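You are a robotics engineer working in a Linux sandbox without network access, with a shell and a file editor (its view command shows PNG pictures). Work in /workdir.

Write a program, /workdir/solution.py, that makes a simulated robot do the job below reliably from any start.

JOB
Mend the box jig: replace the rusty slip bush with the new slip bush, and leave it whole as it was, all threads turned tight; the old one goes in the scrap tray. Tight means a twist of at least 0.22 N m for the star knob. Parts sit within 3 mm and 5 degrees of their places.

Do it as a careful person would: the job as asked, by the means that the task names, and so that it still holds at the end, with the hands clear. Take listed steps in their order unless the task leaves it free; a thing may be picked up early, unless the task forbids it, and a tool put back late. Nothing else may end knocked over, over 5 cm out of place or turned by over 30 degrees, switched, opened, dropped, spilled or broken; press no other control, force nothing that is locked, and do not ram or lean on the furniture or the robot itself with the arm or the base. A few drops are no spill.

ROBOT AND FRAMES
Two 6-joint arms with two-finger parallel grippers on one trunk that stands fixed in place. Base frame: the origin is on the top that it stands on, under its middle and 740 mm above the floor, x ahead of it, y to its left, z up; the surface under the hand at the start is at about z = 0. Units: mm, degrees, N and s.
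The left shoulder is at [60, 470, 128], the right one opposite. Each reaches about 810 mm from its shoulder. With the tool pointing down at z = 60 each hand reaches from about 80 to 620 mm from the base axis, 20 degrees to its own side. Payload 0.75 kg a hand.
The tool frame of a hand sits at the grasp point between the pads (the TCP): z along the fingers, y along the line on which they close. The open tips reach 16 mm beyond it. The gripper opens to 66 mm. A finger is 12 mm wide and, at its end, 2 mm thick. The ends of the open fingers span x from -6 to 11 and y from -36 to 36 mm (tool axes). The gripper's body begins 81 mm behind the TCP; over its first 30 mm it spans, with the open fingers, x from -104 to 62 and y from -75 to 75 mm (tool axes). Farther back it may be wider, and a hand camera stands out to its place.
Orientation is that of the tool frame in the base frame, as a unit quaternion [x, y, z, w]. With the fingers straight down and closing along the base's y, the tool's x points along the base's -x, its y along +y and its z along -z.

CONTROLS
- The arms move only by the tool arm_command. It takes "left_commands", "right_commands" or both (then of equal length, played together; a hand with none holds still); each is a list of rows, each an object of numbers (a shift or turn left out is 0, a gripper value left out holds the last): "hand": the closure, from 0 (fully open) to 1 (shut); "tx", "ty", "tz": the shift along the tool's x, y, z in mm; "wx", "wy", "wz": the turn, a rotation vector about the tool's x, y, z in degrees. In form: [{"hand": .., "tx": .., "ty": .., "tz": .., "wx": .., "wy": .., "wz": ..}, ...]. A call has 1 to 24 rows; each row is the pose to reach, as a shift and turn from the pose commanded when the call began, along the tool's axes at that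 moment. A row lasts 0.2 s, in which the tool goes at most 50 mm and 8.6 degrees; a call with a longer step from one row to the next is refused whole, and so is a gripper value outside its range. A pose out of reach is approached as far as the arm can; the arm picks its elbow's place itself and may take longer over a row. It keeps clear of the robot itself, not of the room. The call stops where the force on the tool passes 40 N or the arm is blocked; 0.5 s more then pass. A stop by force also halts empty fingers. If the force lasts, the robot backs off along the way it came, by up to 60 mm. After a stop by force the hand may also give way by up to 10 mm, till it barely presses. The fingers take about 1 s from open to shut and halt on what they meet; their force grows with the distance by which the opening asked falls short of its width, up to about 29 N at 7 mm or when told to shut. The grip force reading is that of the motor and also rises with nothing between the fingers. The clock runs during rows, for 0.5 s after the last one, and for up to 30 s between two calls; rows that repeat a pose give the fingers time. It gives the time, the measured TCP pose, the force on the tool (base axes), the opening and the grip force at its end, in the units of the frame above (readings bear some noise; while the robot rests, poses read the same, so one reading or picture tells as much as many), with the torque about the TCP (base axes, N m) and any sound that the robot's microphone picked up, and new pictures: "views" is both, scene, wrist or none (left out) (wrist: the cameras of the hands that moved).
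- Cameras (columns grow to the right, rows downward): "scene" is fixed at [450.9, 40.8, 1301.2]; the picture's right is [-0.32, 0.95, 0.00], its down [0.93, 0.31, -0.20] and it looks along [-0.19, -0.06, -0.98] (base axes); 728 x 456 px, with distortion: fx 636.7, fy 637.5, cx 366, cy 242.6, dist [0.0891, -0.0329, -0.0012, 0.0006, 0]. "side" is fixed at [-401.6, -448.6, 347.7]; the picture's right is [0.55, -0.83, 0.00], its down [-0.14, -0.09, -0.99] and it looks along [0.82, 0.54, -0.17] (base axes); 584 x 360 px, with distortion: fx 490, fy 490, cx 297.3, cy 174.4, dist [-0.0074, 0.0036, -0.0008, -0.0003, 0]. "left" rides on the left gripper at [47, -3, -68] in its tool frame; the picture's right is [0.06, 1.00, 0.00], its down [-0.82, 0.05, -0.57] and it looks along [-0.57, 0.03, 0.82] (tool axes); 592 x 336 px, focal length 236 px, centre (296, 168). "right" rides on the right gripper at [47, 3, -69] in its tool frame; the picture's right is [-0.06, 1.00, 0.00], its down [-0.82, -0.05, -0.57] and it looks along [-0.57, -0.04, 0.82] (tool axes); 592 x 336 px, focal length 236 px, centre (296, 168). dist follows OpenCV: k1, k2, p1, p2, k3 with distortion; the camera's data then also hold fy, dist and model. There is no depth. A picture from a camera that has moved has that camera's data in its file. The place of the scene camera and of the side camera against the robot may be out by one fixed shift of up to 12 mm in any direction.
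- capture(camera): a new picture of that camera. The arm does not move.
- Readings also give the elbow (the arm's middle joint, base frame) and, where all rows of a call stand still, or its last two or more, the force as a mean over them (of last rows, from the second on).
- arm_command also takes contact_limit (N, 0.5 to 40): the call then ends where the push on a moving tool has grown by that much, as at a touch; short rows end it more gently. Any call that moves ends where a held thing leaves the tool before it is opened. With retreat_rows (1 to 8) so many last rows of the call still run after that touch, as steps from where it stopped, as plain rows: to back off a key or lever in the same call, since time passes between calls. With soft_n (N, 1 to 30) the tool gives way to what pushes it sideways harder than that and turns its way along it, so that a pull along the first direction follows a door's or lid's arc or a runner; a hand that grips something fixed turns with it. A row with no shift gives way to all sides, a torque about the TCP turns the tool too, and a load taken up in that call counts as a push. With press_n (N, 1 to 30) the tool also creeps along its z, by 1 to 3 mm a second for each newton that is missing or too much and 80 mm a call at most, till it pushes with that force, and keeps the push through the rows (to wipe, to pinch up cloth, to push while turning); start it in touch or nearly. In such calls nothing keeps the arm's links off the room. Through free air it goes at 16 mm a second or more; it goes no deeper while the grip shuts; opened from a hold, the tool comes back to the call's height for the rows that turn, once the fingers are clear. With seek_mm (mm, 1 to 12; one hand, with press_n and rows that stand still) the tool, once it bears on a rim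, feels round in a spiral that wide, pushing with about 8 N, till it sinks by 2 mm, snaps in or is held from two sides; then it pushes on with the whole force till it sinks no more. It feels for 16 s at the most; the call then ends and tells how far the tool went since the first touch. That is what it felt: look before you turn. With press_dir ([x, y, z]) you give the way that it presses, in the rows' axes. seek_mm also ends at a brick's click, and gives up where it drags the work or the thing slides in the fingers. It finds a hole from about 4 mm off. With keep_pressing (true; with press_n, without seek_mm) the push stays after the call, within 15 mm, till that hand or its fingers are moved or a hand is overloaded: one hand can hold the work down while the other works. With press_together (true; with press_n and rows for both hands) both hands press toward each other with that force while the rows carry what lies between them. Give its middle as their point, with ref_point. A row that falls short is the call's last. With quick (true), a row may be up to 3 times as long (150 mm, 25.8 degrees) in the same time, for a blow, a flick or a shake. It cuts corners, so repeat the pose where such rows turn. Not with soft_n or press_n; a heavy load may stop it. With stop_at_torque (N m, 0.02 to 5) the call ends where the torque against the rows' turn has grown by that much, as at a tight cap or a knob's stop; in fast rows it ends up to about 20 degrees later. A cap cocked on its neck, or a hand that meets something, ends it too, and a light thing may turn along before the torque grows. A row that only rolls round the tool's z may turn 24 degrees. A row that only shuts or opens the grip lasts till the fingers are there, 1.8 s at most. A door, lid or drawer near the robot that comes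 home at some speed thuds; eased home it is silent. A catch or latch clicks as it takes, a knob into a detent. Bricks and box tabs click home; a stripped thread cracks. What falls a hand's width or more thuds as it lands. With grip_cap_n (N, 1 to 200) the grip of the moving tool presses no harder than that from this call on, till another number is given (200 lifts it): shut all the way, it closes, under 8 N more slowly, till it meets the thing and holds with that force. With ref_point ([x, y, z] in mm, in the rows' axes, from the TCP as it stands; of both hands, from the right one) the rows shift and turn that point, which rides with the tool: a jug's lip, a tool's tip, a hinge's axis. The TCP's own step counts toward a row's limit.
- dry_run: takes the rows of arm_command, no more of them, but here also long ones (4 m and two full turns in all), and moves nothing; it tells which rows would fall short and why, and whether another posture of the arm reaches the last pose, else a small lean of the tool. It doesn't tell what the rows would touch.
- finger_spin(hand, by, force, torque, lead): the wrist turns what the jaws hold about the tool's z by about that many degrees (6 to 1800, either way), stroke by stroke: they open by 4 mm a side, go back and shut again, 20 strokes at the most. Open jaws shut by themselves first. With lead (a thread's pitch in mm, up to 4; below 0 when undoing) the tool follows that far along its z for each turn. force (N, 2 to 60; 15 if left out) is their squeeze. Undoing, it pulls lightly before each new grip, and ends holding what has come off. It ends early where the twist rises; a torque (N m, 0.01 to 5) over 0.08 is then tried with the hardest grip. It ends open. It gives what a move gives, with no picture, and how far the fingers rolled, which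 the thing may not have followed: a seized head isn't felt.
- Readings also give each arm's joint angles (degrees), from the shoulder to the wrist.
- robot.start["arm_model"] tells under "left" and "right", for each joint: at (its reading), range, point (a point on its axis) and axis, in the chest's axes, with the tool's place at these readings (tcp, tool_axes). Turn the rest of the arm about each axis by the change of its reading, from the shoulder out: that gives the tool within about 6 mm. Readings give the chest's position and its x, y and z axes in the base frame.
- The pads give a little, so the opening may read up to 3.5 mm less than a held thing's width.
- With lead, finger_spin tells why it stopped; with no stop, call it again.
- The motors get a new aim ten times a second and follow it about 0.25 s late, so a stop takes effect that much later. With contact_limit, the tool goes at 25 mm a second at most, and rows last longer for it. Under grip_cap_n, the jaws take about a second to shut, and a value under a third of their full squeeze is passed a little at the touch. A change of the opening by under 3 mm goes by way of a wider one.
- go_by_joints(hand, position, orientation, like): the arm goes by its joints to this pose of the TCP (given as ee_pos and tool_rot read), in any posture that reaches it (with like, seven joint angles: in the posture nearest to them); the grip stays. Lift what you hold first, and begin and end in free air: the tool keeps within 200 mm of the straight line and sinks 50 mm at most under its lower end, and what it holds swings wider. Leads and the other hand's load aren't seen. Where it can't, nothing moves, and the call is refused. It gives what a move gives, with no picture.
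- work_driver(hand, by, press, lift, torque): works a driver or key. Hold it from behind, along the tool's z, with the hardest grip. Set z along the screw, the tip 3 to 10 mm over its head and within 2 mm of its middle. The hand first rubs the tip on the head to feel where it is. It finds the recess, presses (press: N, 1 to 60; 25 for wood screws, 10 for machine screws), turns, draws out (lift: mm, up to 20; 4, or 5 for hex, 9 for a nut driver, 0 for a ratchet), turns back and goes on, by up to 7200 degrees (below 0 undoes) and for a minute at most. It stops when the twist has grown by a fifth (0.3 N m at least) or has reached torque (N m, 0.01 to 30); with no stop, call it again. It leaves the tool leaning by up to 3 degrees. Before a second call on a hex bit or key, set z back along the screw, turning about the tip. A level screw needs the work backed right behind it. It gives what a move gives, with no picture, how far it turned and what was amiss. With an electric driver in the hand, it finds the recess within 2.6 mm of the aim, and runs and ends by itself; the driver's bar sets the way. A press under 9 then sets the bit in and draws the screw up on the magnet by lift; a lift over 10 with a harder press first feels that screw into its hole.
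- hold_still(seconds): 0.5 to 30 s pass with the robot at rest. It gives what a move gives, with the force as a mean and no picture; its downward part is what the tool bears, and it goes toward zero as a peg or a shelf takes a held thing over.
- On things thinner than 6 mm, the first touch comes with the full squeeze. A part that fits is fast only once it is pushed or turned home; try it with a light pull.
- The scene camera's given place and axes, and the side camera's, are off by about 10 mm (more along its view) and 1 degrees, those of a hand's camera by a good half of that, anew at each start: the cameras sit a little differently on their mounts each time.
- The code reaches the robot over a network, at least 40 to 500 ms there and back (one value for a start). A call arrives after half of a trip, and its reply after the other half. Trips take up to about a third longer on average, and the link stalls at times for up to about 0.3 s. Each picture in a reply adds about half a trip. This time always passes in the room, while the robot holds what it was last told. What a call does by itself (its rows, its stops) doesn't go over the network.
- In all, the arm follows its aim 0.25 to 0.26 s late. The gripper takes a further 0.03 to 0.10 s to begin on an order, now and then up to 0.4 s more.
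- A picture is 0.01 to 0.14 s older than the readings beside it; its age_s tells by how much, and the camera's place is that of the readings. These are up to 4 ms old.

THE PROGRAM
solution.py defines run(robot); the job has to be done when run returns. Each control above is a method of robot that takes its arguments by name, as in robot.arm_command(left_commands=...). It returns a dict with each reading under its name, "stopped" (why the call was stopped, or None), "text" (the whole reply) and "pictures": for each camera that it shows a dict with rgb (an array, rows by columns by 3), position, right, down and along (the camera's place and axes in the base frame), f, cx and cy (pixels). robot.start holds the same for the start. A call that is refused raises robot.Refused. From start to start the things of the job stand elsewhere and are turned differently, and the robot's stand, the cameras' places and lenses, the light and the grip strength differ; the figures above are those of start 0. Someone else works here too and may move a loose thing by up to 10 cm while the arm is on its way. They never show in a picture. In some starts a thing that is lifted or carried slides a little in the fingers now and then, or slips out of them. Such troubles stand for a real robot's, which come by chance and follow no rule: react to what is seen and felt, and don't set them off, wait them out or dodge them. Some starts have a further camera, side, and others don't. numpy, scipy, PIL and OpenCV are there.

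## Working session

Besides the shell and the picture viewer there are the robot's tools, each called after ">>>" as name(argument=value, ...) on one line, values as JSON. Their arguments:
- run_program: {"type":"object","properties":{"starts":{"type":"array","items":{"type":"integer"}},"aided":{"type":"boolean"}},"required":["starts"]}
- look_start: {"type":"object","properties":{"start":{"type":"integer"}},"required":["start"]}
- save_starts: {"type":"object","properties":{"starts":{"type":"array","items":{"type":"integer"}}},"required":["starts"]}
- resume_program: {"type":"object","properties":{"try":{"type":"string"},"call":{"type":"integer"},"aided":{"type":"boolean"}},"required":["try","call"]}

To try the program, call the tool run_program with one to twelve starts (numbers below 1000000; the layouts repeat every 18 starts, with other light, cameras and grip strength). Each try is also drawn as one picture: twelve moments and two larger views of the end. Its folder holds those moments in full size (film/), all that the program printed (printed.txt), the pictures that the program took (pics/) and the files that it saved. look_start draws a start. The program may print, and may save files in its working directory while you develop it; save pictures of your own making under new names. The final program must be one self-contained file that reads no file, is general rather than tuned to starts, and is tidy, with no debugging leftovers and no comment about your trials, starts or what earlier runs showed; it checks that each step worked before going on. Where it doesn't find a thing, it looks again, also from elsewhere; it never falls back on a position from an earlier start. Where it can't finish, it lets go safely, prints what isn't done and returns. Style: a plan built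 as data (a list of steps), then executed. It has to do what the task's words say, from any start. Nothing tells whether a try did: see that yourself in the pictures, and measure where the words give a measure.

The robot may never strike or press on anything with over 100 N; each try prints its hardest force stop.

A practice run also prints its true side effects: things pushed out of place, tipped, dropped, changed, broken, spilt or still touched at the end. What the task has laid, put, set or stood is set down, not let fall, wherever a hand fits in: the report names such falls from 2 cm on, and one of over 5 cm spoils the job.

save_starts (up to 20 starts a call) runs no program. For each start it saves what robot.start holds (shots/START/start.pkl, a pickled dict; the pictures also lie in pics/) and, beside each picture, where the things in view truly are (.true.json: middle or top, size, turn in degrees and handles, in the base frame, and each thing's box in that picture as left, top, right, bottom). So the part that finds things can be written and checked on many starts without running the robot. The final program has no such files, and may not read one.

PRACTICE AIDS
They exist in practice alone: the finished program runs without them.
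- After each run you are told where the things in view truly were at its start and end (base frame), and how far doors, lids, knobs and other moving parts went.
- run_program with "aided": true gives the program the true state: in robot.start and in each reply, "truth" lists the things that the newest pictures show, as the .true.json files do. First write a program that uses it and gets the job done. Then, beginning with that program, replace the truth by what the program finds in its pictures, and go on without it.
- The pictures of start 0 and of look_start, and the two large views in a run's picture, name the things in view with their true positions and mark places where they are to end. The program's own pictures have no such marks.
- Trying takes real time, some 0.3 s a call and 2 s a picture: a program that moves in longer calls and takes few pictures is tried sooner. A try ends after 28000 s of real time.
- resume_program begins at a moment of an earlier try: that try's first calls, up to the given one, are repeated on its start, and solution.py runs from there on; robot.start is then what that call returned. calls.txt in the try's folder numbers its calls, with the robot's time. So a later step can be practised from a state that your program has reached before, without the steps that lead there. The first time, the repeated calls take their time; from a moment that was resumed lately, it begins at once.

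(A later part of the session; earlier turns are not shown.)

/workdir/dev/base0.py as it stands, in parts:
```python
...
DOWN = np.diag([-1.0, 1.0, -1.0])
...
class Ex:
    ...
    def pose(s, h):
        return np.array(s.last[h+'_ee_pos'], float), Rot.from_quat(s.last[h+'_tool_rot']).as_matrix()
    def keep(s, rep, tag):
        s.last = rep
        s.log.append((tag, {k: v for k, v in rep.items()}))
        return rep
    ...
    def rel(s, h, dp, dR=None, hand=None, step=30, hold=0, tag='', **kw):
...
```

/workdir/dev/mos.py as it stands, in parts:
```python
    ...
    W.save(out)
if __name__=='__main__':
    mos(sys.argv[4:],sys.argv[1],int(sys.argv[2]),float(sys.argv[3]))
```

View /tmp/m.png

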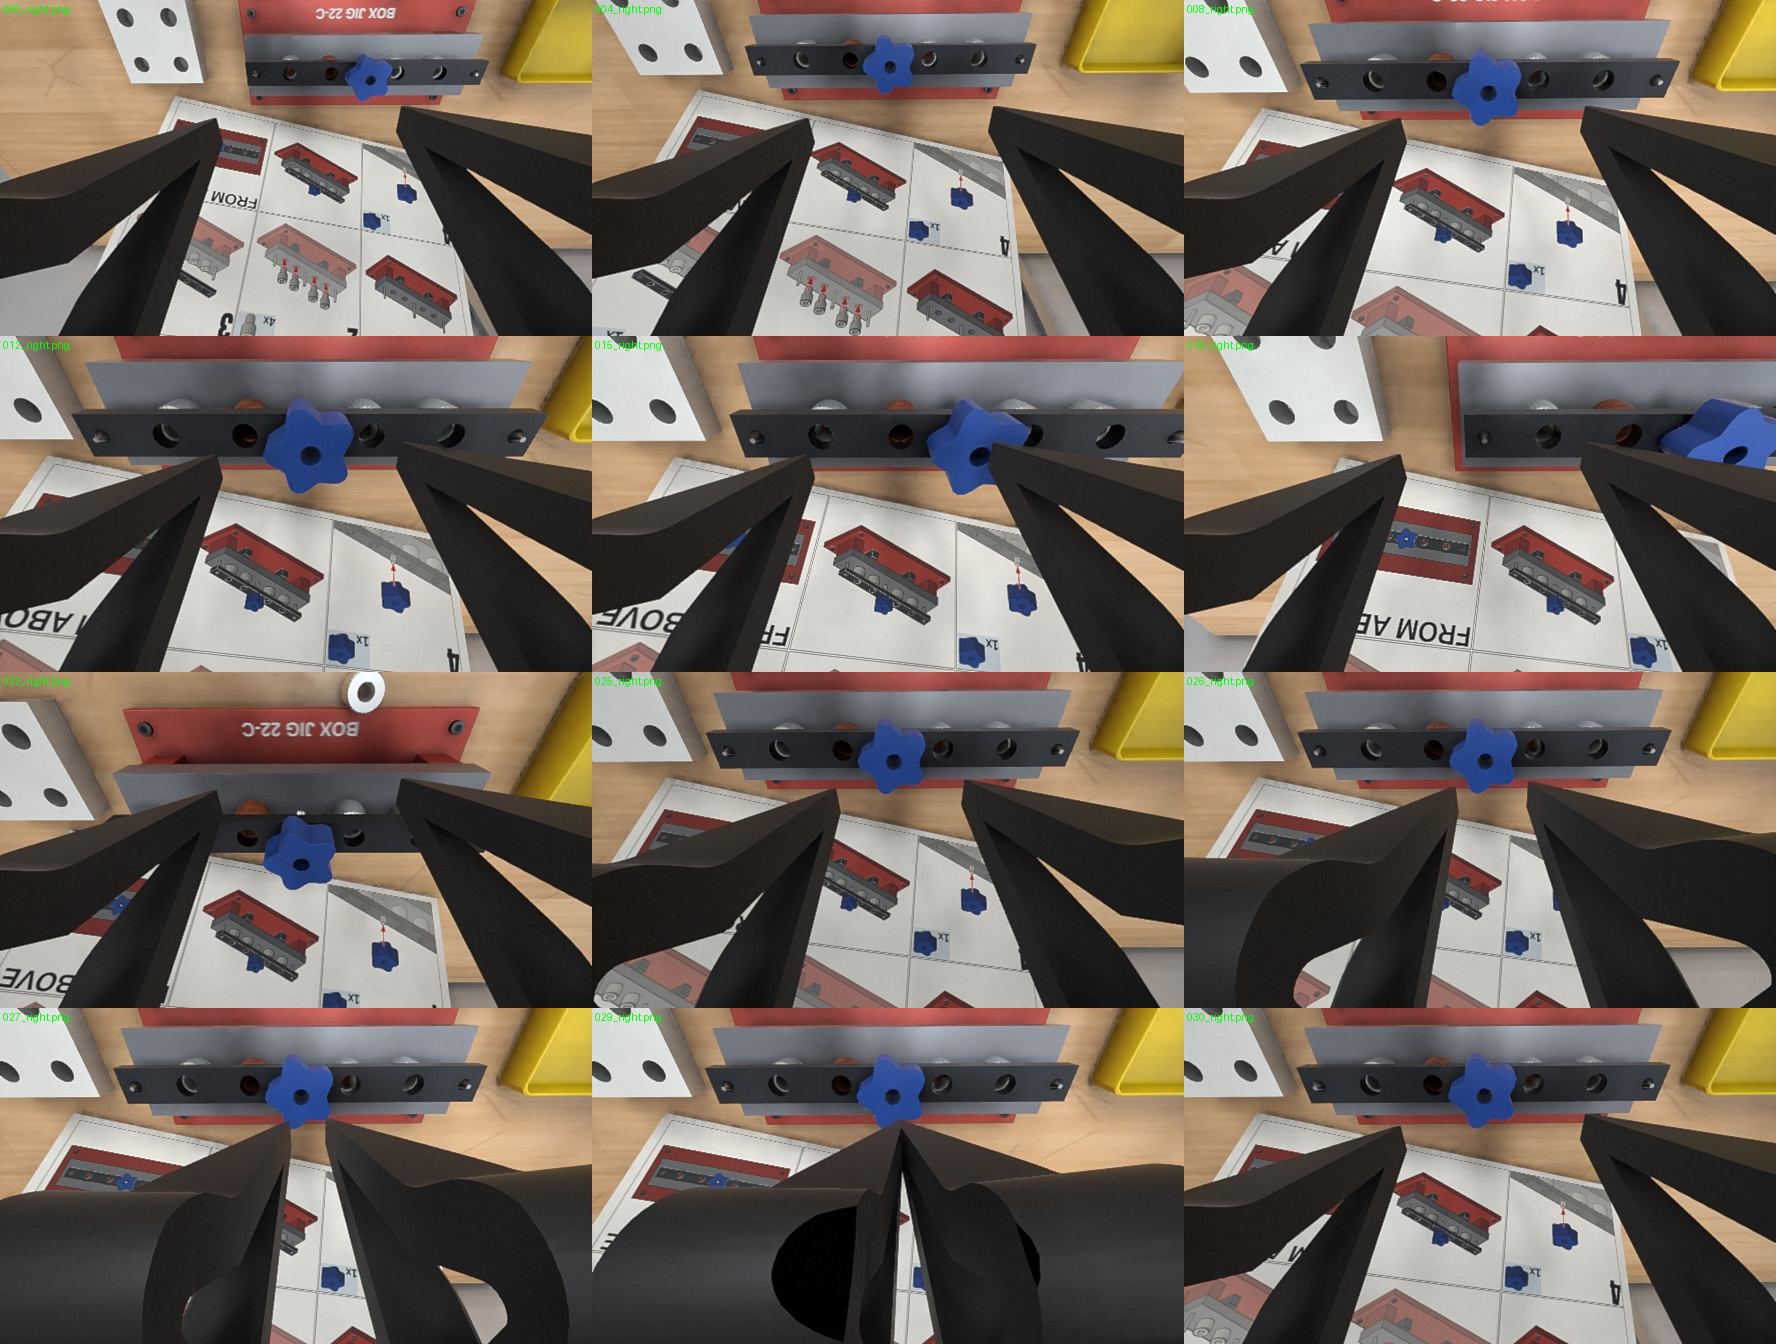

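```bash
cd /workdir; cat > dev/zoom.py <<'EOF'
import sys, cv2, numpy as np
def zoom(img, x0,y0,x1,y1, k, step=20, gamma=0.75):
    c=img[y0:y1,x0:x1]
    c=(255*(c/255.0)**gamma).astype(np.uint8)
    z=cv2.resize(c,None,fx=k,fy=k,interpolation=cv2.INTER_CUBIC)
    if step:
        for x in range((x0//step+1)*step,x1,step):
            X=int((x-x0+0.5)*k); cv2.line(z,(X,0),(X,8),(0,255,0),1); cv2.putText(z,str(x),(X-12,20),0,0.35,(0,255,0),1)
        for y in range((y0//step+1)*step,y1,step):
            Y=int((y-y0+0.5)*k); cv2.line(z,(0,Y),(8,Y),(0,255,0),1); cv2.putText(z,str(y),(10,Y+4),0,0.35,(0,255,0),1)
    return z
if __name__=='__main__':
    a=sys.argv; k=float(a[2]); outs=[]
    for spec in a[3:]:
        f,b=spec.split(':'); outs.append(zoom(cv2.imread(f),*map(int,b.split(',')),k))
    w=max(o.shape[1] for o in outs)
    cv2.imwrite(a[1],np.vstack([np.pad(o,((0,0),(0,w-o.shape[1]),(0,0))) for o in outs]))
EOF
python3 dev/zoom.py /tmp/z.png 3 runs/003_start0/pics/012_right.png:50,0,570,170 runs/003_start0/pics/022_right.png:50,0,570,230; cat runs/003_start0/pics/012_right.json runs/003_start0/pics/022_right.json
```

```text
{"position": [273.9, -119.3, 211.8], "right": [0.0558, 0.9985, -0.0007], "down": [0.8149, -0.0451, 0.5778], "along": [0.5769, -0.0328, -0.8161], "f": 236.5, "cx": 296.0, "cy": 168.0, "age_s": 0.039}{"position": [234.8, -115.3, 211.4], "right": [0.0601, 0.9981, -0.0044], "down": [0.8186, -0.0469, 0.5725], "along": [0.5713, -0.0381, -0.8199], "f": 236.5, "cx": 296.0, "cy": 168.0, "age_s": 0.017}
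```

View /tmp/z.png

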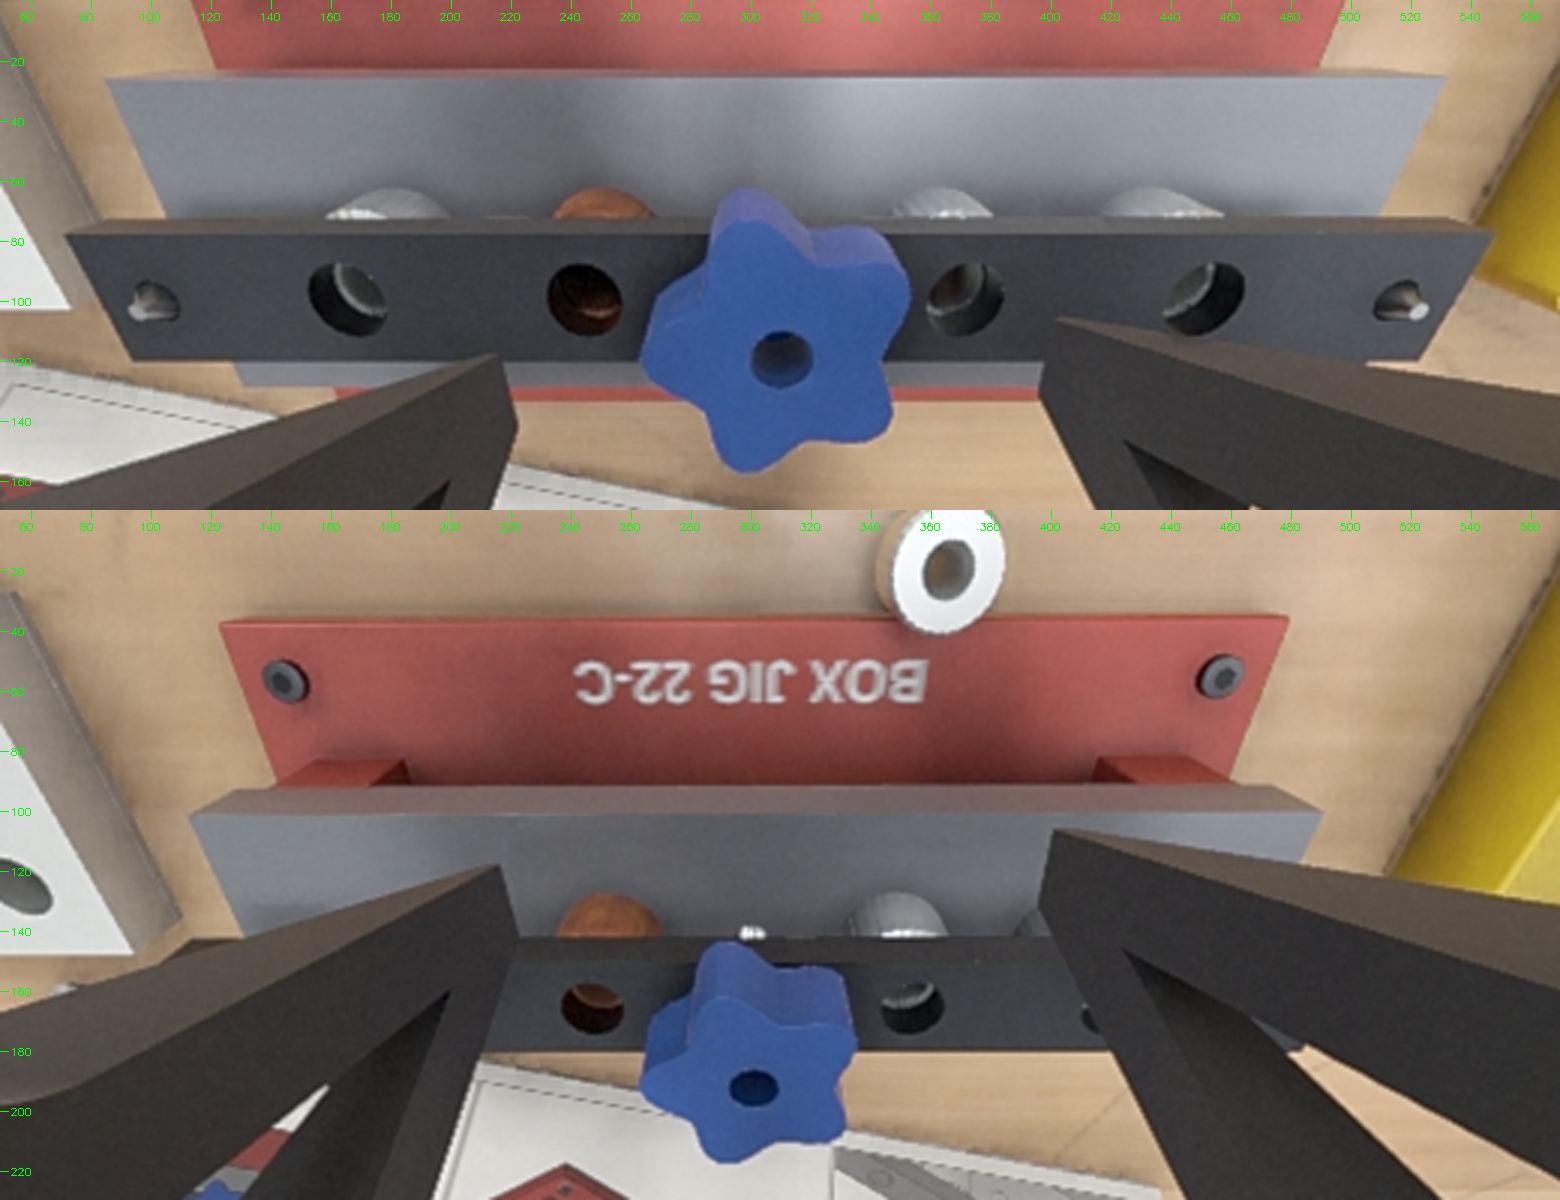

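```bash
cd /workdir; cat > /tmp/ba.py <<'EOF'
import json, numpy as np
from scipy.optimize import least_squares
from scipy.spatial.transform import Rotation as Rot
np.set_printoptions(precision=2, suppress=True)
G0=dict(pin=104,px=30,py=120,pz=62,pb=44,bx=60,by=130,bz=12,sx=48,sy=118,sz=16,bx2=60,px2=30)
def pts(g):
    a=[((-11,-114,90),(66,236)),((-11,114,90),(1494,232)),((11,-114,90),(132,360)),((11,114,90),(1419,360)),
       ((0,-72,90),(348,299)),((0,-32,90),(585,299)),((0,32,90),(965,298)),((0,72,90),(1204,298)),
       ((0,-g['pin'],90),(156,301)),((0,g['pin'],90),(1398,301)),((0,0,114),(781,359)),
       ((-g['px'],-g['py'],g['pz']),(107,79)),((-g['px'],g['py'],g['pz']),(1447,76)),((g['px2'],-g['py'],g['pz']),(244,386)),((g['bx2'],-g['by'],g['bz']),(341,400))]
    b=[((-g['bx'],-g['by'],g['bz']),(220,113)),((-g['bx'],g['by'],g['bz']),(1289,106)),((-g['sx'],-g['sy'],g['bz']+4),(284,171)),((-g['sx'],g['sy'],g['bz']+4),(1222,167)),
       ((-g['px'],-g['py'],g['pz']),(190,306)),((-g['px'],g['py'],g['pz']),(1323,301)),((-g['px'],-g['py'],g['pb']),(237,280)),((-g['px'],g['py'],g['pb']),(1272,275)),
       ((0,-32,90),(592,499)),((0,32,90),(912,499)),((0,0,114),(753,577)),((-71,40,36),(949,59))]
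    return a,b
cams=[json.load(open(f'runs/003_start0/pics/{n}_right.json')) for n in ('012','022')]
def res(x):
    g=dict(zip(G0,x[12:])); r=[]
    for i,(c,L) in enumerate(zip(cams,pts(g))):
        R=Rot.from_rotvec(x[6*i:6*i+3],degrees=True).as_matrix()@np.array([c['right'],c['down'],c['along']]).T
        C=np.array(c['position'])+x[6*i+3:6*i+6]
        for P,u in L:
            q=(np.array(P)+[322,-120,0]-C)@R
            r+=list(q[:2]/q[2]*c['f']+[296,168]-(np.array(u)/3+[49.5,-.5]))
    r+=list((x[12:]-list(G0.values()))*0.02)
    return r
s=least_squares(res,np.r_[np.zeros(12),list(G0.values())])
print(s.x[:6],s.x[6:12],dict(zip(G0,s.x[12:].round(1).tolist()))); print(s.fun)
EOF
python3 /tmp/ba.py
```

```text
[-0.2  -0.23  3.06  6.81 -6.05 -4.36] [-0.18 -0.71  3.09  5.6  -5.87 -5.05] {'pin': 104.6, 'px': 30.1, 'py': 116.9, 'pz': 63.2, 'pb': 46.1, 'bx': 59.3, 'by': 129.8, 'bz': 10.2, 'sx': 46.8, 'sy': 116.6, 'sz': 16.0, 'bx2': 59.5, 'px2': 28.9}
[-0.39 -0.95  0.34 -0.3   0.45  0.37 -0.23  0.13  0.15  0.43 -0.02  0.35
 -0.03  0.56 -0.2   0.49  0.09 -0.17  0.09 -0.58 -0.04 -0.11 -0.04  0.01
 -0.18 -0.09  0.08 -0.04 -0.06  0.02 -0.01 -0.03 -0.05  0.01  0.17  0.22
  0.16 -0.21 -0.27  0.03 -0.09  0.24  0.03 -0.19  0.11  0.04  0.19 -0.22
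  0.05 -0.36  0.01  0.3  -0.25  0.12  0.01  0.   -0.06  0.02  0.04 -0.01
 -0.   -0.04 -0.02 -0.03  0.   -0.01 -0.02]
```

```bash
cd /workdir; python3 - <<'EOF'
import cv2, numpy as np
rows=[]
for s in (1,2,3,5,8,12,13,15):
    r=[]
    for h in ('right','left'):
        im=cv2.imread(f'shots/{s}/pics/000_{h}.png')[60:240,60:540]
        im=(255*(im/255.)**0.7).astype(np.uint8)
        r.append(im)
    rows.append(np.hstack(r))
W=np.hstack([np.vstack(rows[:4]),np.vstack(rows[4:])])
cv2.imwrite('/tmp/z.png',W)
EOF
```

```text
(no output)
```

View /tmp/z.png

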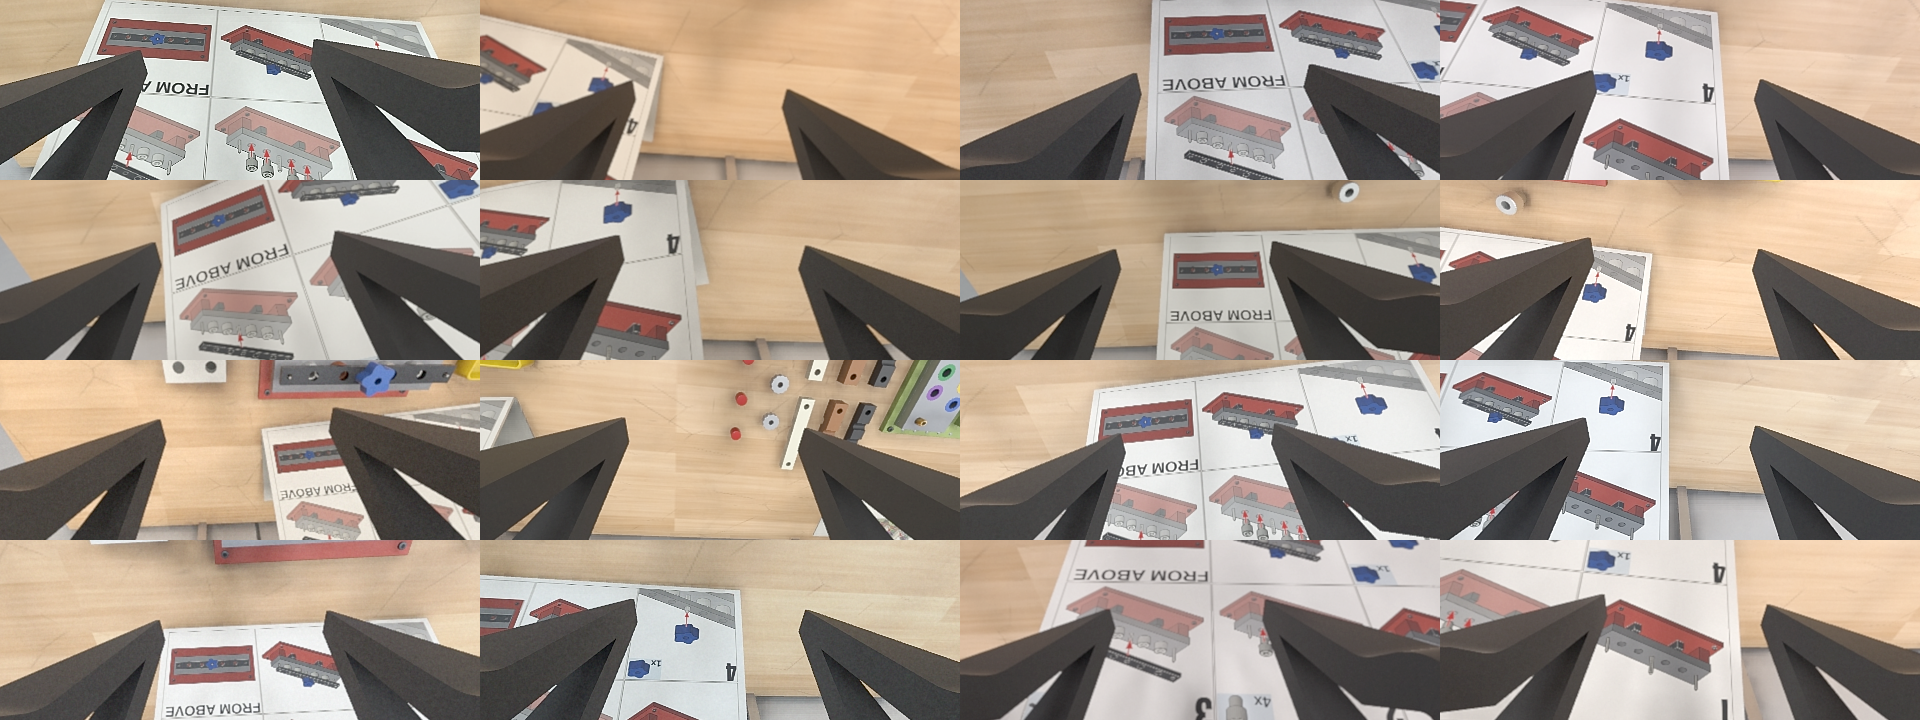

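```bash
cd /workdir; cat > dev/fing0.py <<'EOF'
import cv2, numpy as np, pickle, os
from scipy.spatial.transform import Rotation as Rot
from scipy.ndimage import map_coordinates
np.set_printoptions(precision=2, suppress=True, linewidth=160)
def mount(rep,h):
    p=rep['pictures'][h]; R=Rot.from_quat(rep[h+'_tool_rot']).as_matrix()
    return R.T@(p['position']-np.array(rep[h+'_ee_pos'])), R.T@np.array([p['right'],p['down'],p['along']]).T
def edge_pts(g,a,b,n,rng,t0=0.0,t1=1.0):
    a,b=np.array(a,float),np.array(b,float); d=(b-a)/np.linalg.norm(b-a); nn=np.array([d[1],-d[0]])*n
    L=np.linalg.norm(b-a); out=[]
    for t in np.arange(t0*L,t1*L,1.5):
        s=np.arange(-rng,rng+.01,0.25); P=a+t*d+s[:,None]*nn
        v=map_coordinates(g,[P[:,1],P[:,0]],order=1)
        gr=v[4:]-v[:-4]; i=gr.argmax()
        if i<4 or i>len(gr)-5 or gr[i]<12: continue
        w=np.clip(gr[i-4:i+5]-gr[i]*.5,0,None); out.append(a+t*d+nn*(s[2:-2][i-4:i+5]@w/w.sum()))
    return np.array(out)
def fitline(P):
    best=None; rs=np.random.RandomState(0)
    for _ in range(60):
        i,j=rs.choice(len(P),2,replace=False); d=P[j]-P[i]; d/=np.linalg.norm(d); m=np.abs((P-P[i])@[d[1],-d[0]])<0.4
        if best is None or m.sum()>best.sum(): best=m
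    return P[best]
def fingers(rgb):
    g=cv2.GaussianBlur(rgb.astype(np.float32).max(2),(0,0),0.6)
    m=(g<95).astype(np.uint8); m=cv2.morphologyEx(m,cv2.MORPH_OPEN,np.ones((5,5),np.uint8))
    n,lab=cv2.connectedComponents(m); out=[]
    for sgn,x in((-1,2),(1,589)):
        ids=lab[180:300,x]; ids=ids[ids>0]; k=np.bincount(ids).argmax()
        ys,xs=np.nonzero(lab==k); P=np.c_[xs,ys].astype(float); P=P[(P[:,0]-300)*sgn>0]
        A=P[(P@[-sgn*0.7,-0.7]).argmax()]; B=P[(P@[-sgn,0.08]*1.0).argmax()]
        Q=P[np.abs(P[:,1]-B[1]-80)<0.5]; C=Q[(Q[:,0]*-sgn).argmax()]
        Q=P[np.abs(P[:,0]-A[0]-sgn*90)<0.5]; D=Q[Q[:,1].argmin()]
        out.append([fitline(edge_pts(g,D,A,-sgn,5,0,.93)),fitline(edge_pts(g,A,B,-sgn,4,.15,.85)),fitline(edge_pts(g,B,C,-sgn,4,.08,1))])
    return out
def line(P):
    c=P.mean(0); n=np.linalg.svd(P-c)[2][1]; return np.r_[n,-n@c]
def meet(a,b):
    x=np.cross(line(a),line(b)); return x[:2]/x[2]
if __name__=='__main__':
    data=[]
    for s in sorted(map(int,os.listdir('shots'))):
        st=pickle.load(open(f'shots/{s}/start.pkl','rb'))
        for h in('right','left'):
            c,R=mount(st,h)
            try:
                F=fingers(st['pictures'][h]['rgb'])
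                k=np.array([meet(f[i],f[i+1]) for f in F for i in(0,1)])
                ln=np.array([len(e) for f in F for e in f])
                data.append((s,h,c,R,F,k))
                if s<8: print(s,h,c,Rot.from_matrix(R).as_rotvec(degrees=True),k.ravel().round(1),ln)
            except Exception as e: print(s,h,'fail',e)
    pickle.dump(data,open('/tmp/fing.pkl','wb'))
EOF
python3 dev/fing0.py
```

```text
0 right fail attempt to get argmax of an empty sequence
0 left [ 47.91  -2.89 -67.65] [-28.01 -26.43  83.62] [209.9 125.2 214.  148.7 381.3 131.9 374.9 154.2] [43 12 47 60  9 52]
1 right [ 46.91   2.91 -68.55] [-26.79 -28.52  90.26] [217.1 104.4 214.8 111.  376.4  98.5 366.6 116. ] [57  6  5 57  3 25]
1 left [ 46.91  -2.36 -67.94] [-28.12 -26.41  83.7 ] [212.  139.1 215.4 159.1 366.4 147.6 361.3 167.1] [22  9 53 62 10 52]
2 right [ 46.85   2.78 -68.95] [-26.84 -28.51  90.22] [214.6 120.8 221.3 144.7 394.4 109.5 389.4 135. ] [59 12 52 57 13 53]
2 left [ 47.    -2.14 -67.96] [-28.03 -26.42  83.6 ] [ 35.1 151.1 198.2 182.4 385.  124.2 377.7 148.4] [58  2  3 59 12 52]
3 right [ 46.81   2.89 -68.94] [-26.86 -28.43  90.12] [219.8 117.9 225.9 141.2 392.6 106.3 388.8 126.6] [59 11 52 57  9  9]
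3 left [ 47.55  -1.87 -67.53] [-28.06 -26.34  83.61] [204.5 116.  208.8 141.6 384.4 126.3 377.  150.2] [58 13 54 47  8 53]
4 right [ 47.1    3.   -68.65] [-26.92 -28.52  90.27] [207.  127.7 213.3 149.6 372.3 119.4 368.8 141.9] [59 11 52 58  9 15]
4 left [ 46.9   -3.55 -67.85] [-28.24 -26.39  83.61] [207.3 113.9 211.6 138.6 380.7 124.7 373.9 148. ] [58 12 52 60 11 52]
5 right [ 47.11   2.95 -68.54] [-26.9  -28.55  90.23] [219.  138.3 225.  160.2 386.  129.  381.9 152.2] [61 11 52 59 11 53]
5 left [ 47.    -3.42 -67.66] [-28.04 -26.43  83.7 ] [213.6 117.6 217.2 142.1 385.1 128.2 377.9 150.9] [52 12 54 59 11 53]
6 right fail Cannot take a larger sample than population when 'replace=False'
6 left [ 47.47  -1.85 -67.93] [-27.98 -26.48  83.47] [220.5 131.6 223.8 154.8 388.6 142.8 381.3 164.6] [56 11 53 60 11 52]
7 right [ 47.37   2.62 -68.82] [-26.86 -28.52  90.18] [203.1 128.7 209.8 150.8 369.4 119.3 365.9 142.2] [59 11 52 46 13 54]
7 left [ 46.3   -2.81 -68.05] [-28.17 -26.41  83.58] [214.8 115.8 218.3 138.9 380.5 126.3 374.  148.5] [52 12 54 60  9 52]
18 left fail attempt to get argmax of an empty sequence
34 left fail Cannot take a larger sample than population when 'replace=False'
```

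```bash
cd /workdir; cat > dev/kin.py <<'EOF'
import numpy as np
from scipy.spatial.transform import Rotation as Rot
IDX=[0,1,3,4,5,6]
class Kin:
    def __init__(s,start,h):
        m=start['arm_model'][h]; c=np.array(start['chest position'])
        s.q0=np.array(m['at'])[IDX]; s.pt=np.array(m['point'])[IDX]+c; s.ax=np.array(m['axis'])[IDX]; s.ax/=np.linalg.norm(s.ax,axis=1)[:,None]
        s.p0=np.array(m['tcp'])+c; s.R0=Rot.from_matrix(np.array(m['tool_axes']).T).as_matrix()
    def fk(s,q):
        R=np.eye(3); t=np.zeros(3); A=[];B=[]
        for a,p,d in zip(s.ax,s.pt,np.asarray(q)-s.q0):
            A.append(R@a); B.append(R@p+t)
            r=Rot.from_rotvec(a*d,degrees=True).as_matrix(); t=t+R@(p-r@p); R=R@r
        p=R@s.p0+t; A=np.array(A)
        J=np.vstack([np.cross(A,p-np.array(B)).T*np.pi/180,A.T])
        return p,R@s.R0,J
    def ik(s,P,Rg,q):
        q=np.array(q,float)
        for _ in range(30):
            p,R,J=s.fk(q); e=np.r_[P-p,Rot.from_matrix(Rg@R.T).as_rotvec(degrees=True)]
            d=np.linalg.solve(J,e); q+=d/max(1,np.abs(d).max()/15)
            if np.abs(d).max()<1e-4: break
        return q
EOF
cat > dev/e2.py <<'EOF'
import sys; sys.path.insert(0,'/workdir/dev')
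from base0 import *
from kin import *
def run(robot):
    e = Ex(robot); h='right'; K=Kin(robot.start,h)
    e.rel('left', [0, 120, 0])
    p,R=e.pose(h); st={'p':p,'R':R}; rec=[]
    def cmd(qs,hold=0):
        rows=[]
        for q in qs+[qs[-1]]*hold:
            P,Rg,_=K.fk(q)
            rows.append(dict(zip(('tx','ty','tz','wx','wy','wz'), map(float,np.r_[st['R'].T@(P-st['p']),Rot.from_matrix(st['R'].T@Rg).as_rotvec(degrees=True)]))))
        rep=e.keep(robot.arm_command(right_commands=rows),''); st['p'],st['R']=P,Rg
        qm=K.ik(*e.pose(h),q); J=K.fk(qm)[2].copy(); J[:3]*=180/np.pi/1000
        tau=J.T@np.r_[rep[h+'_wrist_force'],rep[h+'_torque']]
        rec.append((q,qm,np.array(rep[h+'_joint angles'])[IDX],tau))
        print('%6.1f'%rep['clock'],q-q0,'|',qm-q0,'|',q-qm,'|',tau)
    qs=K.ik(p,R,K.q0); q0=K.ik(np.array([300,-120,170.]),DOWN,qs); print(q0)
    cmd([qs+(q0-qs)*a for a in np.linspace(.2,1,5)])
    sg=np.array([1,1,-1,1,1,1.])
    for a in [0,.25,.5,.75,1,1.25,1.5,2,2.5,3,2.75,2.5,2.25,2,1.75,1.5,1.25,1,.5,0,-.5,-1,-1.1,-1.2,-1.3,-1.4,-1.5,0,0]:
        cmd([q0+sg*a])
    print('dither')
    for tgt in (2,-1,0.3,0):
        cmd([q0+sg*(tgt+a) for a in (1.5,1.5,-1.2,-1.2,.9,.9,-.7,-.7,.5,.5,-.35,-.35,.2,-.1,0)])
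    print('steps')
    for a in (3,0,-3,0,1,0): cmd([q0+sg*a],hold=3)
    pickle.dump(rec,open('rec.pkl','wb'))
EOF
cp dev/e2.py solution.py
```

```text
(no output)
```

>>> run_program(starts=[0])

```text
start 0: the program ran to its end; ended at 55 s after 41 calls; force stops 0; side effects: none; picture: runs/004_start0/film.png
truly, at the start (base frame, mm): slip bush middle [322.0, -48.0, 62.0], turned -90.0 degrees; slip bush middle [322.0, -88.0, 62.0], turned -90.0 degrees; new slip bush middle [251.0, -80.0, 18.0], turned -9.0 degrees; slip bush middle [322.0, -192.0, 62.0], turned -90.0 degrees; keeper bar middle [322.0, -120.0, 85.0], turned -90.0 degrees; star knob middle [322.0, -120.0, 102.0], turned -90.0 degrees; rusty slip bush middle [322.0, -152.0, 62.0], turned -90.0 degrees; scrap tray top [292.0, 150.0, 4.0], turned -90.0 degrees; leaflet middle [515.0, -175.0, 133.0], turned -104.0 degrees; scrap tray middle [292.0, 150.0, 18.0], turned -90.0 degrees
truly, at the end (base frame, mm): slip bush middle [322.0, -48.0, 62.0], turned -90.0 degrees; slip bush middle [322.0, -88.0, 62.0], turned -90.0 degrees; new slip bush middle [251.0, -80.0, 18.0], turned -9.0 degrees; slip bush middle [322.0, -192.0, 62.0], turned -90.0 degrees; keeper bar middle [322.0, -120.0, 85.0], turned -90.0 degrees; star knob middle [322.0, -120.0, 102.0], turned -90.0 degrees; rusty slip bush middle [322.0, -152.0, 62.0], turned -90.0 degrees; scrap tray top [292.0, 150.0, 4.0], turned -90.0 degrees; leaflet middle [515.0, -175.0, 133.0], turned -104.0 degrees; scrap tray middle [292.0, 150.0, 18.0], turned -90.0 degrees
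.56 -0.49] | [-0.2  -0.47 -1.75 -0.08 -0.99  0.04]
  26.4 [-1.2 -1.2  1.2 -1.2 -1.2 -1.2] | [-0.96  0.49  0.53 -1.23 -0.48 -0.79] | [-0.24 -1.69  0.67  0.03 -0.72 -0.41] | [ 0.03 -0.11 -1.62  0.05 -1.07  0.06]
  27.4 [-1.3 -1.3  1.3 -1.3 -1.3 -1.3] | [-0.94  0.15  0.92 -1.41 -1.07 -0.74] | [-0.36 -1.45  0.38  0.11 -0.23 -0.56] | [ 0.21 -0.29 -1.91  0.09 -1.19  0.02]
  28.3 [-1.4 -1.4  1.4 -1.4 -1.4 -1.4] | [-1.14  0.15  0.89 -1.41 -1.06 -0.94] | [-0.26 -1.55  0.51  0.01 -0.34 -0.46] | [ 0.14 -0.09 -1.56  0.06 -1.06 -0.  ]
  29.3 [-1.5 -1.5  1.5 -1.5 -1.5 -1.5] | [-1.29  0.12  0.96 -1.41 -1.09 -1.09] | [-0.21 -1.62  0.54 -0.09 -0.41 -0.41] | [ 0.27  0.02 -1.45  0.16 -1.04  0.04]
  30.2 [0. 0. 0. 0. 0. 0.] | [-0.13  0.01  0.32 -0.29 -0.11 -0.1 ] | [ 0.13 -0.01 -0.32  0.29  0.11  0.1 ] | [-0.6   0.59  1.61 -0.32  0.84 -0.02]
  31.1 [0. 0. 0. 0. 0. 0.] | [-0.13  0.06  0.14 -0.2   0.08 -0.11] | [ 0.13 -0.06 -0.14  0.2  -0.08  0.11] | [-0.28  0.64  1.58 -0.18  0.76 -0.02]
dither
  34.9 [ 2.  2. -2.  2.  2.  2.] | [ 1.97  2.58 -2.03  1.78  2.21  1.89] | [ 0.03 -0.58  0.03  0.22 -0.21  0.11] | [-0.1   0.42  0.19 -0.08  0.    0.03]
  38.6 [-1. -1.  1. -1. -1. -1.] | [-1.15 -0.43  1.16 -1.14 -1.12 -1.34] | [ 0.15 -0.57 -0.16  0.14  0.12  0.34] | [-0.    0.1  -0.42  0.02 -0.34 -0.  ]
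  42.3 [ 0.3  0.3 -0.3  0.3  0.3  0.3] | [ 0.32  0.86  0.15  0.02 -0.02  0.2 ] | [-0.02 -0.56 -0.45  0.28  0.32  0.1 ] | [-0.03 -0.02 -0.28  0.   -0.24 -0.01]
  46.1 [0. 0. 0. 0. 0. 0.] | [-0.03  0.51  0.27 -0.11 -0.02  0.1 ] | [ 0.03 -0.51 -0.27  0.11  0.02 -0.1 ] | [ 0.15 -0.17 -0.54  0.1  -0.23 -0.01]
steps
  47.7 [ 3.  3. -3.  3.  3.  3.] | [ 2.85  2.67 -2.69  2.7   2.88  2.94] | [ 0.15  0.33 -0.31  0.3   0.12  0.06] | [ 0.03  0.22  1.48  0.01  0.93 -0.01]
  49.2 [0. 0. 0. 0. 0. 0.] | [ 0.33  1.83 -1.14 -0.11  0.9   0.34] | [-0.33 -1.83  1.14  0.11 -0.9  -0.34] | [-0.04 -0.27 -1.61 -0.01 -1.   -0.01]
  50.7 [-3. -3.  3. -3. -3. -3.] | [-2.77 -1.57  2.36 -3.1  -2.25 -2.89] | [-0.23 -1.43  0.64  0.1  -0.75 -0.11] | [ 0.36 -0.18 -1.67  0.17 -1.04  0.02]
  52.3 [0. 0. 0. 0. 0. 0.] | [-0.01 -0.79  0.36 -0.19  0.31  0.13] | [ 0.01  0.79 -0.36  0.19 -0.31 -0.13] | [-0.17  0.61  1.8  -0.12  0.94 -0.03]
  53.8 [ 1.  1. -1.  1.  1.  1.] | [ 1.16  0.05 -0.4   0.45  0.91  1.23] | [-0.16  0.95 -0.6   0.55  0.09 -0.23] | [0.08 0.   1.44 0.01 1.01 0.02]
  55.3 [0. 0. 0. 0. 0. 0.] | [ 0.31  0.17 -0.57 -0.    0.81  0.43] | [-0.31 -0.17  0.57  0.   -0.81 -0.43] | [ 0.55 -0.01 -0.3   0.3  -0.14  0.05]
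```

```bash
cd /workdir; d=$(ls -d runs/* | tail -1); echo $d; cat $d/printed.txt
```

```text
runs/004_start0
[55.57 13.25 83.75  0.04 83.03 55.52]
   3.6 [0. 0. 0. 0. 0. 0.] | [ 0.03 -0.51 -0.62 -0.09  0.65  0.04] | [-0.03  0.51  0.62  0.09 -0.65 -0.04] | [-0.04 -0.82 -0.69  0.    0.01  0.  ]
   4.5 [0. 0. 0. 0. 0. 0.] | [ 0.03 -0.45 -0.52 -0.09  0.49  0.04] | [-0.03  0.45  0.52  0.09 -0.49 -0.04] | [-0.06 -1.   -0.9  -0.02 -0.07 -0.01]
   5.5 [ 0.25  0.25 -0.25  0.25  0.25  0.25] | [ 0.23 -0.43 -0.47  0.07  0.39  0.23] | [ 0.02  0.68  0.22  0.18 -0.14  0.02] | [-0.03 -0.71 -0.54 -0.03  0.07  0.01]
   6.4 [ 0.5  0.5 -0.5  0.5  0.5  0.5] | [ 0.47 -0.39 -0.39  0.07  0.27  0.35] | [ 0.03  0.89 -0.11  0.43  0.23  0.15] | [-0.03 -1.07 -0.99 -0.02 -0.09  0.01]
   7.3 [ 0.75  0.75 -0.75  0.75  0.75  0.75] | [ 0.72  0.13 -0.28  0.26  0.6   0.58] | [ 0.03  0.62 -0.47  0.49  0.15  0.17] | [ 0.28  0.39  1.33  0.11  0.71 -0.02]
   8.3 [ 1.  1. -1.  1.  1.  1.] | [ 0.97  0.39 -0.41  0.52  0.91  1.25] | [ 0.03  0.61 -0.59  0.48  0.09 -0.25] | [-0.54  0.58  1.73 -0.32  0.91 -0.02]
   9.2 [ 1.25  1.25 -1.25  1.25  1.25  1.25] | [ 1.25  0.48 -0.45  0.62  0.91  1.52] | [ 0.    0.77 -0.8   0.63  0.34 -0.27] | [-0.36  0.28  1.49 -0.21  0.92  0.01]
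  10.2 [ 1.5  1.5 -1.5  1.5  1.5  1.5] | [ 1.34  0.71 -0.67  1.23  1.03  1.66] | [ 0.16  0.79 -0.83  0.27  0.47 -0.16] | [-0.07  0.35  1.41 -0.05  0.83 -0.03]
  11.1 [ 2.  2. -2.  2.  2.  2.] | [ 1.98  1.26 -1.17  1.44  1.49  2.05] | [ 0.02  0.74 -0.83  0.56  0.51 -0.05] | [-0.07  0.37  1.55 -0.1   0.88 -0.01]
  12.0 [ 2.5  2.5 -2.5  2.5  2.5  2.5] | [ 2.59  1.93 -2.08  1.8   2.47  2.64] | [-0.09  0.57 -0.42  0.7   0.03 -0.14] | [ 0.39  0.4   1.49  0.09  0.84 -0.01]
  13.0 [ 3.  3. -3.  3.  3.  3.] | [ 2.9   2.41 -2.61  2.5   2.94  2.9 ] | [ 0.1   0.59 -0.39  0.5   0.06  0.1 ] | [-0.27 -0.04  1.33 -0.18  0.96  0.02]
  13.9 [ 2.75  2.75 -2.75  2.75  2.75  2.75] | [ 2.93  2.52 -2.75  2.45  3.06  3.05] | [-0.18  0.23  0.    0.3  -0.31 -0.3 ] | [-0.27  0.35  0.96 -0.14  0.6  -0.05]
  14.8 [ 2.5  2.5 -2.5  2.5  2.5  2.5] | [ 2.77  2.53 -2.79  2.44  3.09  2.89] | [-0.27 -0.03  0.29  0.06 -0.59 -0.39] | [ 0.08 -0.24 -0.2   0.07  0.05 -0.01]
  15.9 [ 2.25  2.25 -2.25  2.25  2.25  2.25] | [ 2.62  2.59 -2.79  1.94  2.75  2.77] | [-0.37 -0.34  0.54  0.31 -0.5  -0.52] | [ 0.41 -0.36 -0.55  0.17 -0.14 -0.02]
  16.9 [ 2.  2. -2.  2.  2.  2.] | [ 2.18  2.5  -2.7   1.94  2.5   2.22] | [-0.18 -0.5   0.7   0.06 -0.5  -0.22] | [ 0.14 -0.77 -1.25  0.02 -0.53  0.  ]
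  17.8 [ 1.75  1.75 -1.75  1.75  1.75  1.75] | [ 2.08  2.51 -2.32  1.62  2.19  2.15] | [-0.33 -0.76  0.57  0.13 -0.44 -0.4 ] | [-0.18 -0.71 -1.51 -0.03 -0.7  -0.01]
  18.8 [ 1.5  1.5 -1.5  1.5  1.5  1.5] | [ 1.8   2.51 -2.    1.55  1.97  1.98] | [-0.3  -1.01  0.5  -0.05 -0.47 -0.48] | [-0.12 -0.24 -1.4   0.04 -0.86  0.01]
  19.7 [ 1.25  1.25 -1.25  1.25  1.25  1.25] | [ 1.53  2.51 -1.91  1.19  1.8   1.74] | [-0.28 -1.26  0.66  0.06 -0.55 -0.49] | [ 0.24 -0.1  -1.6   0.19 -1.06  0.02]
  20.8 [ 1.  1. -1.  1.  1.  1.] | [ 1.32  2.42 -1.53  0.83  1.42  1.57] | [-0.32 -1.42  0.53  0.17 -0.42 -0.57] | [ 0.2  -0.31 -1.7   0.12 -1.07  0.01]
  21.7 [ 0.5  0.5 -0.5  0.5  0.5  0.5] | [ 0.7   2.2  -1.11  0.57  0.94  0.51] | [-0.2  -1.7   0.61 -0.07 -0.44 -0.01] | [ 0.43 -0.27 -1.68  0.23 -1.05 -0.01]
  22.6 [0. 0. 0. 0. 0. 0.] | [ 0.11  1.75 -0.76  0.3   0.6  -0.04] | [-0.11 -1.75  0.76 -0.3  -0.6   0.04] | [ 0.24 -0.06 -1.61  0.17 -1.09  0.03]
  23.6 [-0.5 -0.5  0.5 -0.5 -0.5 -0.5] | [-0.35  1.25 -0.19 -0.38  0.08 -0.42] | [-0.15 -1.75  0.69 -0.12 -0.58 -0.08] | [-0.27 -0.09 -1.83 -0.1  -1.22  0.03]
  24.6 [-1. -1.  1. -1. -1. -1.] | [-0.57  0.6   0.45 -1.23 -0.5  -0.4 ] | [-0.43 -1.6   0.55  0.23 -0.5  -0.6 ] | [ 0.28 -0.3  -1.85  0.17 -1.14  0.01]
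  25.5 [-1.1 -1.1  1.1 -1.1 -1.1 -1.1] | [-0.77  0.55  0.54 -1.23 -0.54 -0.61] | [-0.33 -1.65  0.56  0.13 -0.56 -0.49] | [-0.2  -0.47 -1.75 -0.08 -0.99  0.04]
  26.4 [-1.2 -1.2  1.2 -1.2 -1.2 -1.2] | [-0.96  0.49  0.53 -1.23 -0.48 -0.79] | [-0.24 -1.69  0.67  0.03 -0.72 -0.41] | [ 0.03 -0.11 -1.62  0.05 -1.07  0.06]
  27.4 [-1.3 -1.3  1.3 -1.3 -1.3 -1.3] | [-0.94  0.15  0.92 -1.41 -1.07 -0.74] | [-0.36 -1.45  0.38  0.11 -0.23 -0.56] | [ 0.21 -0.29 -1.91  0.09 -1.19  0.02]
  28.3 [-1.4 -1.4  1.4 -1.4 -1.4 -1.4] | [-1.14  0.15  0.89 -1.41 -1.06 -0.94] | [-0.26 -1.55  0.51  0.01 -0.34 -0.46] | [ 0.14 -0.09 -1.56  0.06 -1.06 -0.  ]
  29.3 [-1.5 -1.5  1.5 -1.5 -1.5 -1.5] | [-1.29  0.12  0.96 -1.41 -1.09 -1.09] | [-0.21 -1.62  0.54 -0.09 -0.41 -0.41] | [ 0.27  0.02 -1.45  0.16 -1.04  0.04]
  30.2 [0. 0. 0. 0. 0. 0.] | [-0.13  0.01  0.32 -0.29 -0.11 -0.1 ] | [ 0.13 -0.01 -0.32  0.29  0.11  0.1 ] | [-0.6   0.59  1.61 -0.32  0.84 -0.02]
  31.1 [0. 0. 0. 0. 0. 0.] | [-0.13  0.06  0.14 -0.2   0.08 -0.11] | [ 0.13 -0.06 -0.14  0.2  -0.08  0.11] | [-0.28  0.64  1.58 -0.18  0.76 -0.02]
dither
  34.9 [ 2.  2. -2.  2.  2.  2.] | [ 1.97  2.58 -2.03  1.78  2.21  1.89] | [ 0.03 -0.58  0.03  0.22 -0.21  0.11] | [-0.1   0.42  0.19 -0.08  0.    0.03]
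  38.6 [-1. -1.  1. -1. -1. -1.] | [-1.15 -0.43  1.16 -1.14 -1.12 -1.34] | [ 0.15 -0.57 -0.16  0.14  0.12  0.34] | [-0.    0.1  -0.42  0.02 -0.34 -0.  ]
  42.3 [ 0.3  0.3 -0.3  0.3  0.3  0.3] | [ 0.32  0.86  0.15  0.02 -0.02  0.2 ] | [-0.02 -0.56 -0.45  0.28  0.32  0.1 ] | [-0.03 -0.02 -0.28  0.   -0.24 -0.01]
  46.1 [0. 0. 0. 0. 0. 0.] | [-0.03  0.51  0.27 -0.11 -0.02  0.1 ] | [ 0.03 -0.51 -0.27  0.11  0.02 -0.1 ] | [ 0.15 -0.17 -0.54  0.1  -0.23 -0.01]
steps
  47.7 [ 3.  3. -3.  3.  3.  3.] | [ 2.85  2.67 -2.69  2.7   2.88  2.94] | [ 0.15  0.33 -0.31  0.3   0.12  0.06] | [ 0.03  0.22  1.48  0.01  0.93 -0.01]
  49.2 [0. 0. 0. 0. 0. 0.] | [ 0.33  1.83 -1.14 -0.11  0.9   0.34] | [-0.33 -1.83  1.14  0.11 -0.9  -0.34] | [-0.04 -0.27 -1.61 -0.01 -1.   -0.01]
  50.7 [-3. -3.  3. -3. -3. -3.] | [-2.77 -1.57  2.36 -3.1  -2.25 -2.89] | [-0.23 -1.43  0.64  0.1  -0.75 -0.11] | [ 0.36 -0.18 -1.67  0.17 -1.04  0.02]
  52.3 [0. 0. 0. 0. 0. 0.] | [-0.01 -0.79  0.36 -0.19  0.31  0.13] | [ 0.01  0.79 -0.36  0.19 -0.31 -0.13] | [-0.17  0.61  1.8  -0.12  0.94 -0.03]
  53.8 [ 1.  1. -1.  1.  1.  1.] | [ 1.16  0.05 -0.4   0.45  0.91  1.23] | [-0.16  0.95 -0.6   0.55  0.09 -0.23] | [0.08 0.   1.44 0.01 1.01 0.02]
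  55.3 [0. 0. 0. 0. 0. 0.] | [ 0.31  0.17 -0.57 -0.    0.81  0.43] | [-0.31 -0.17  0.57  0.   -0.81 -0.43] | [ 0.55 -0.01 -0.3   0.3  -0.14  0.05]
```

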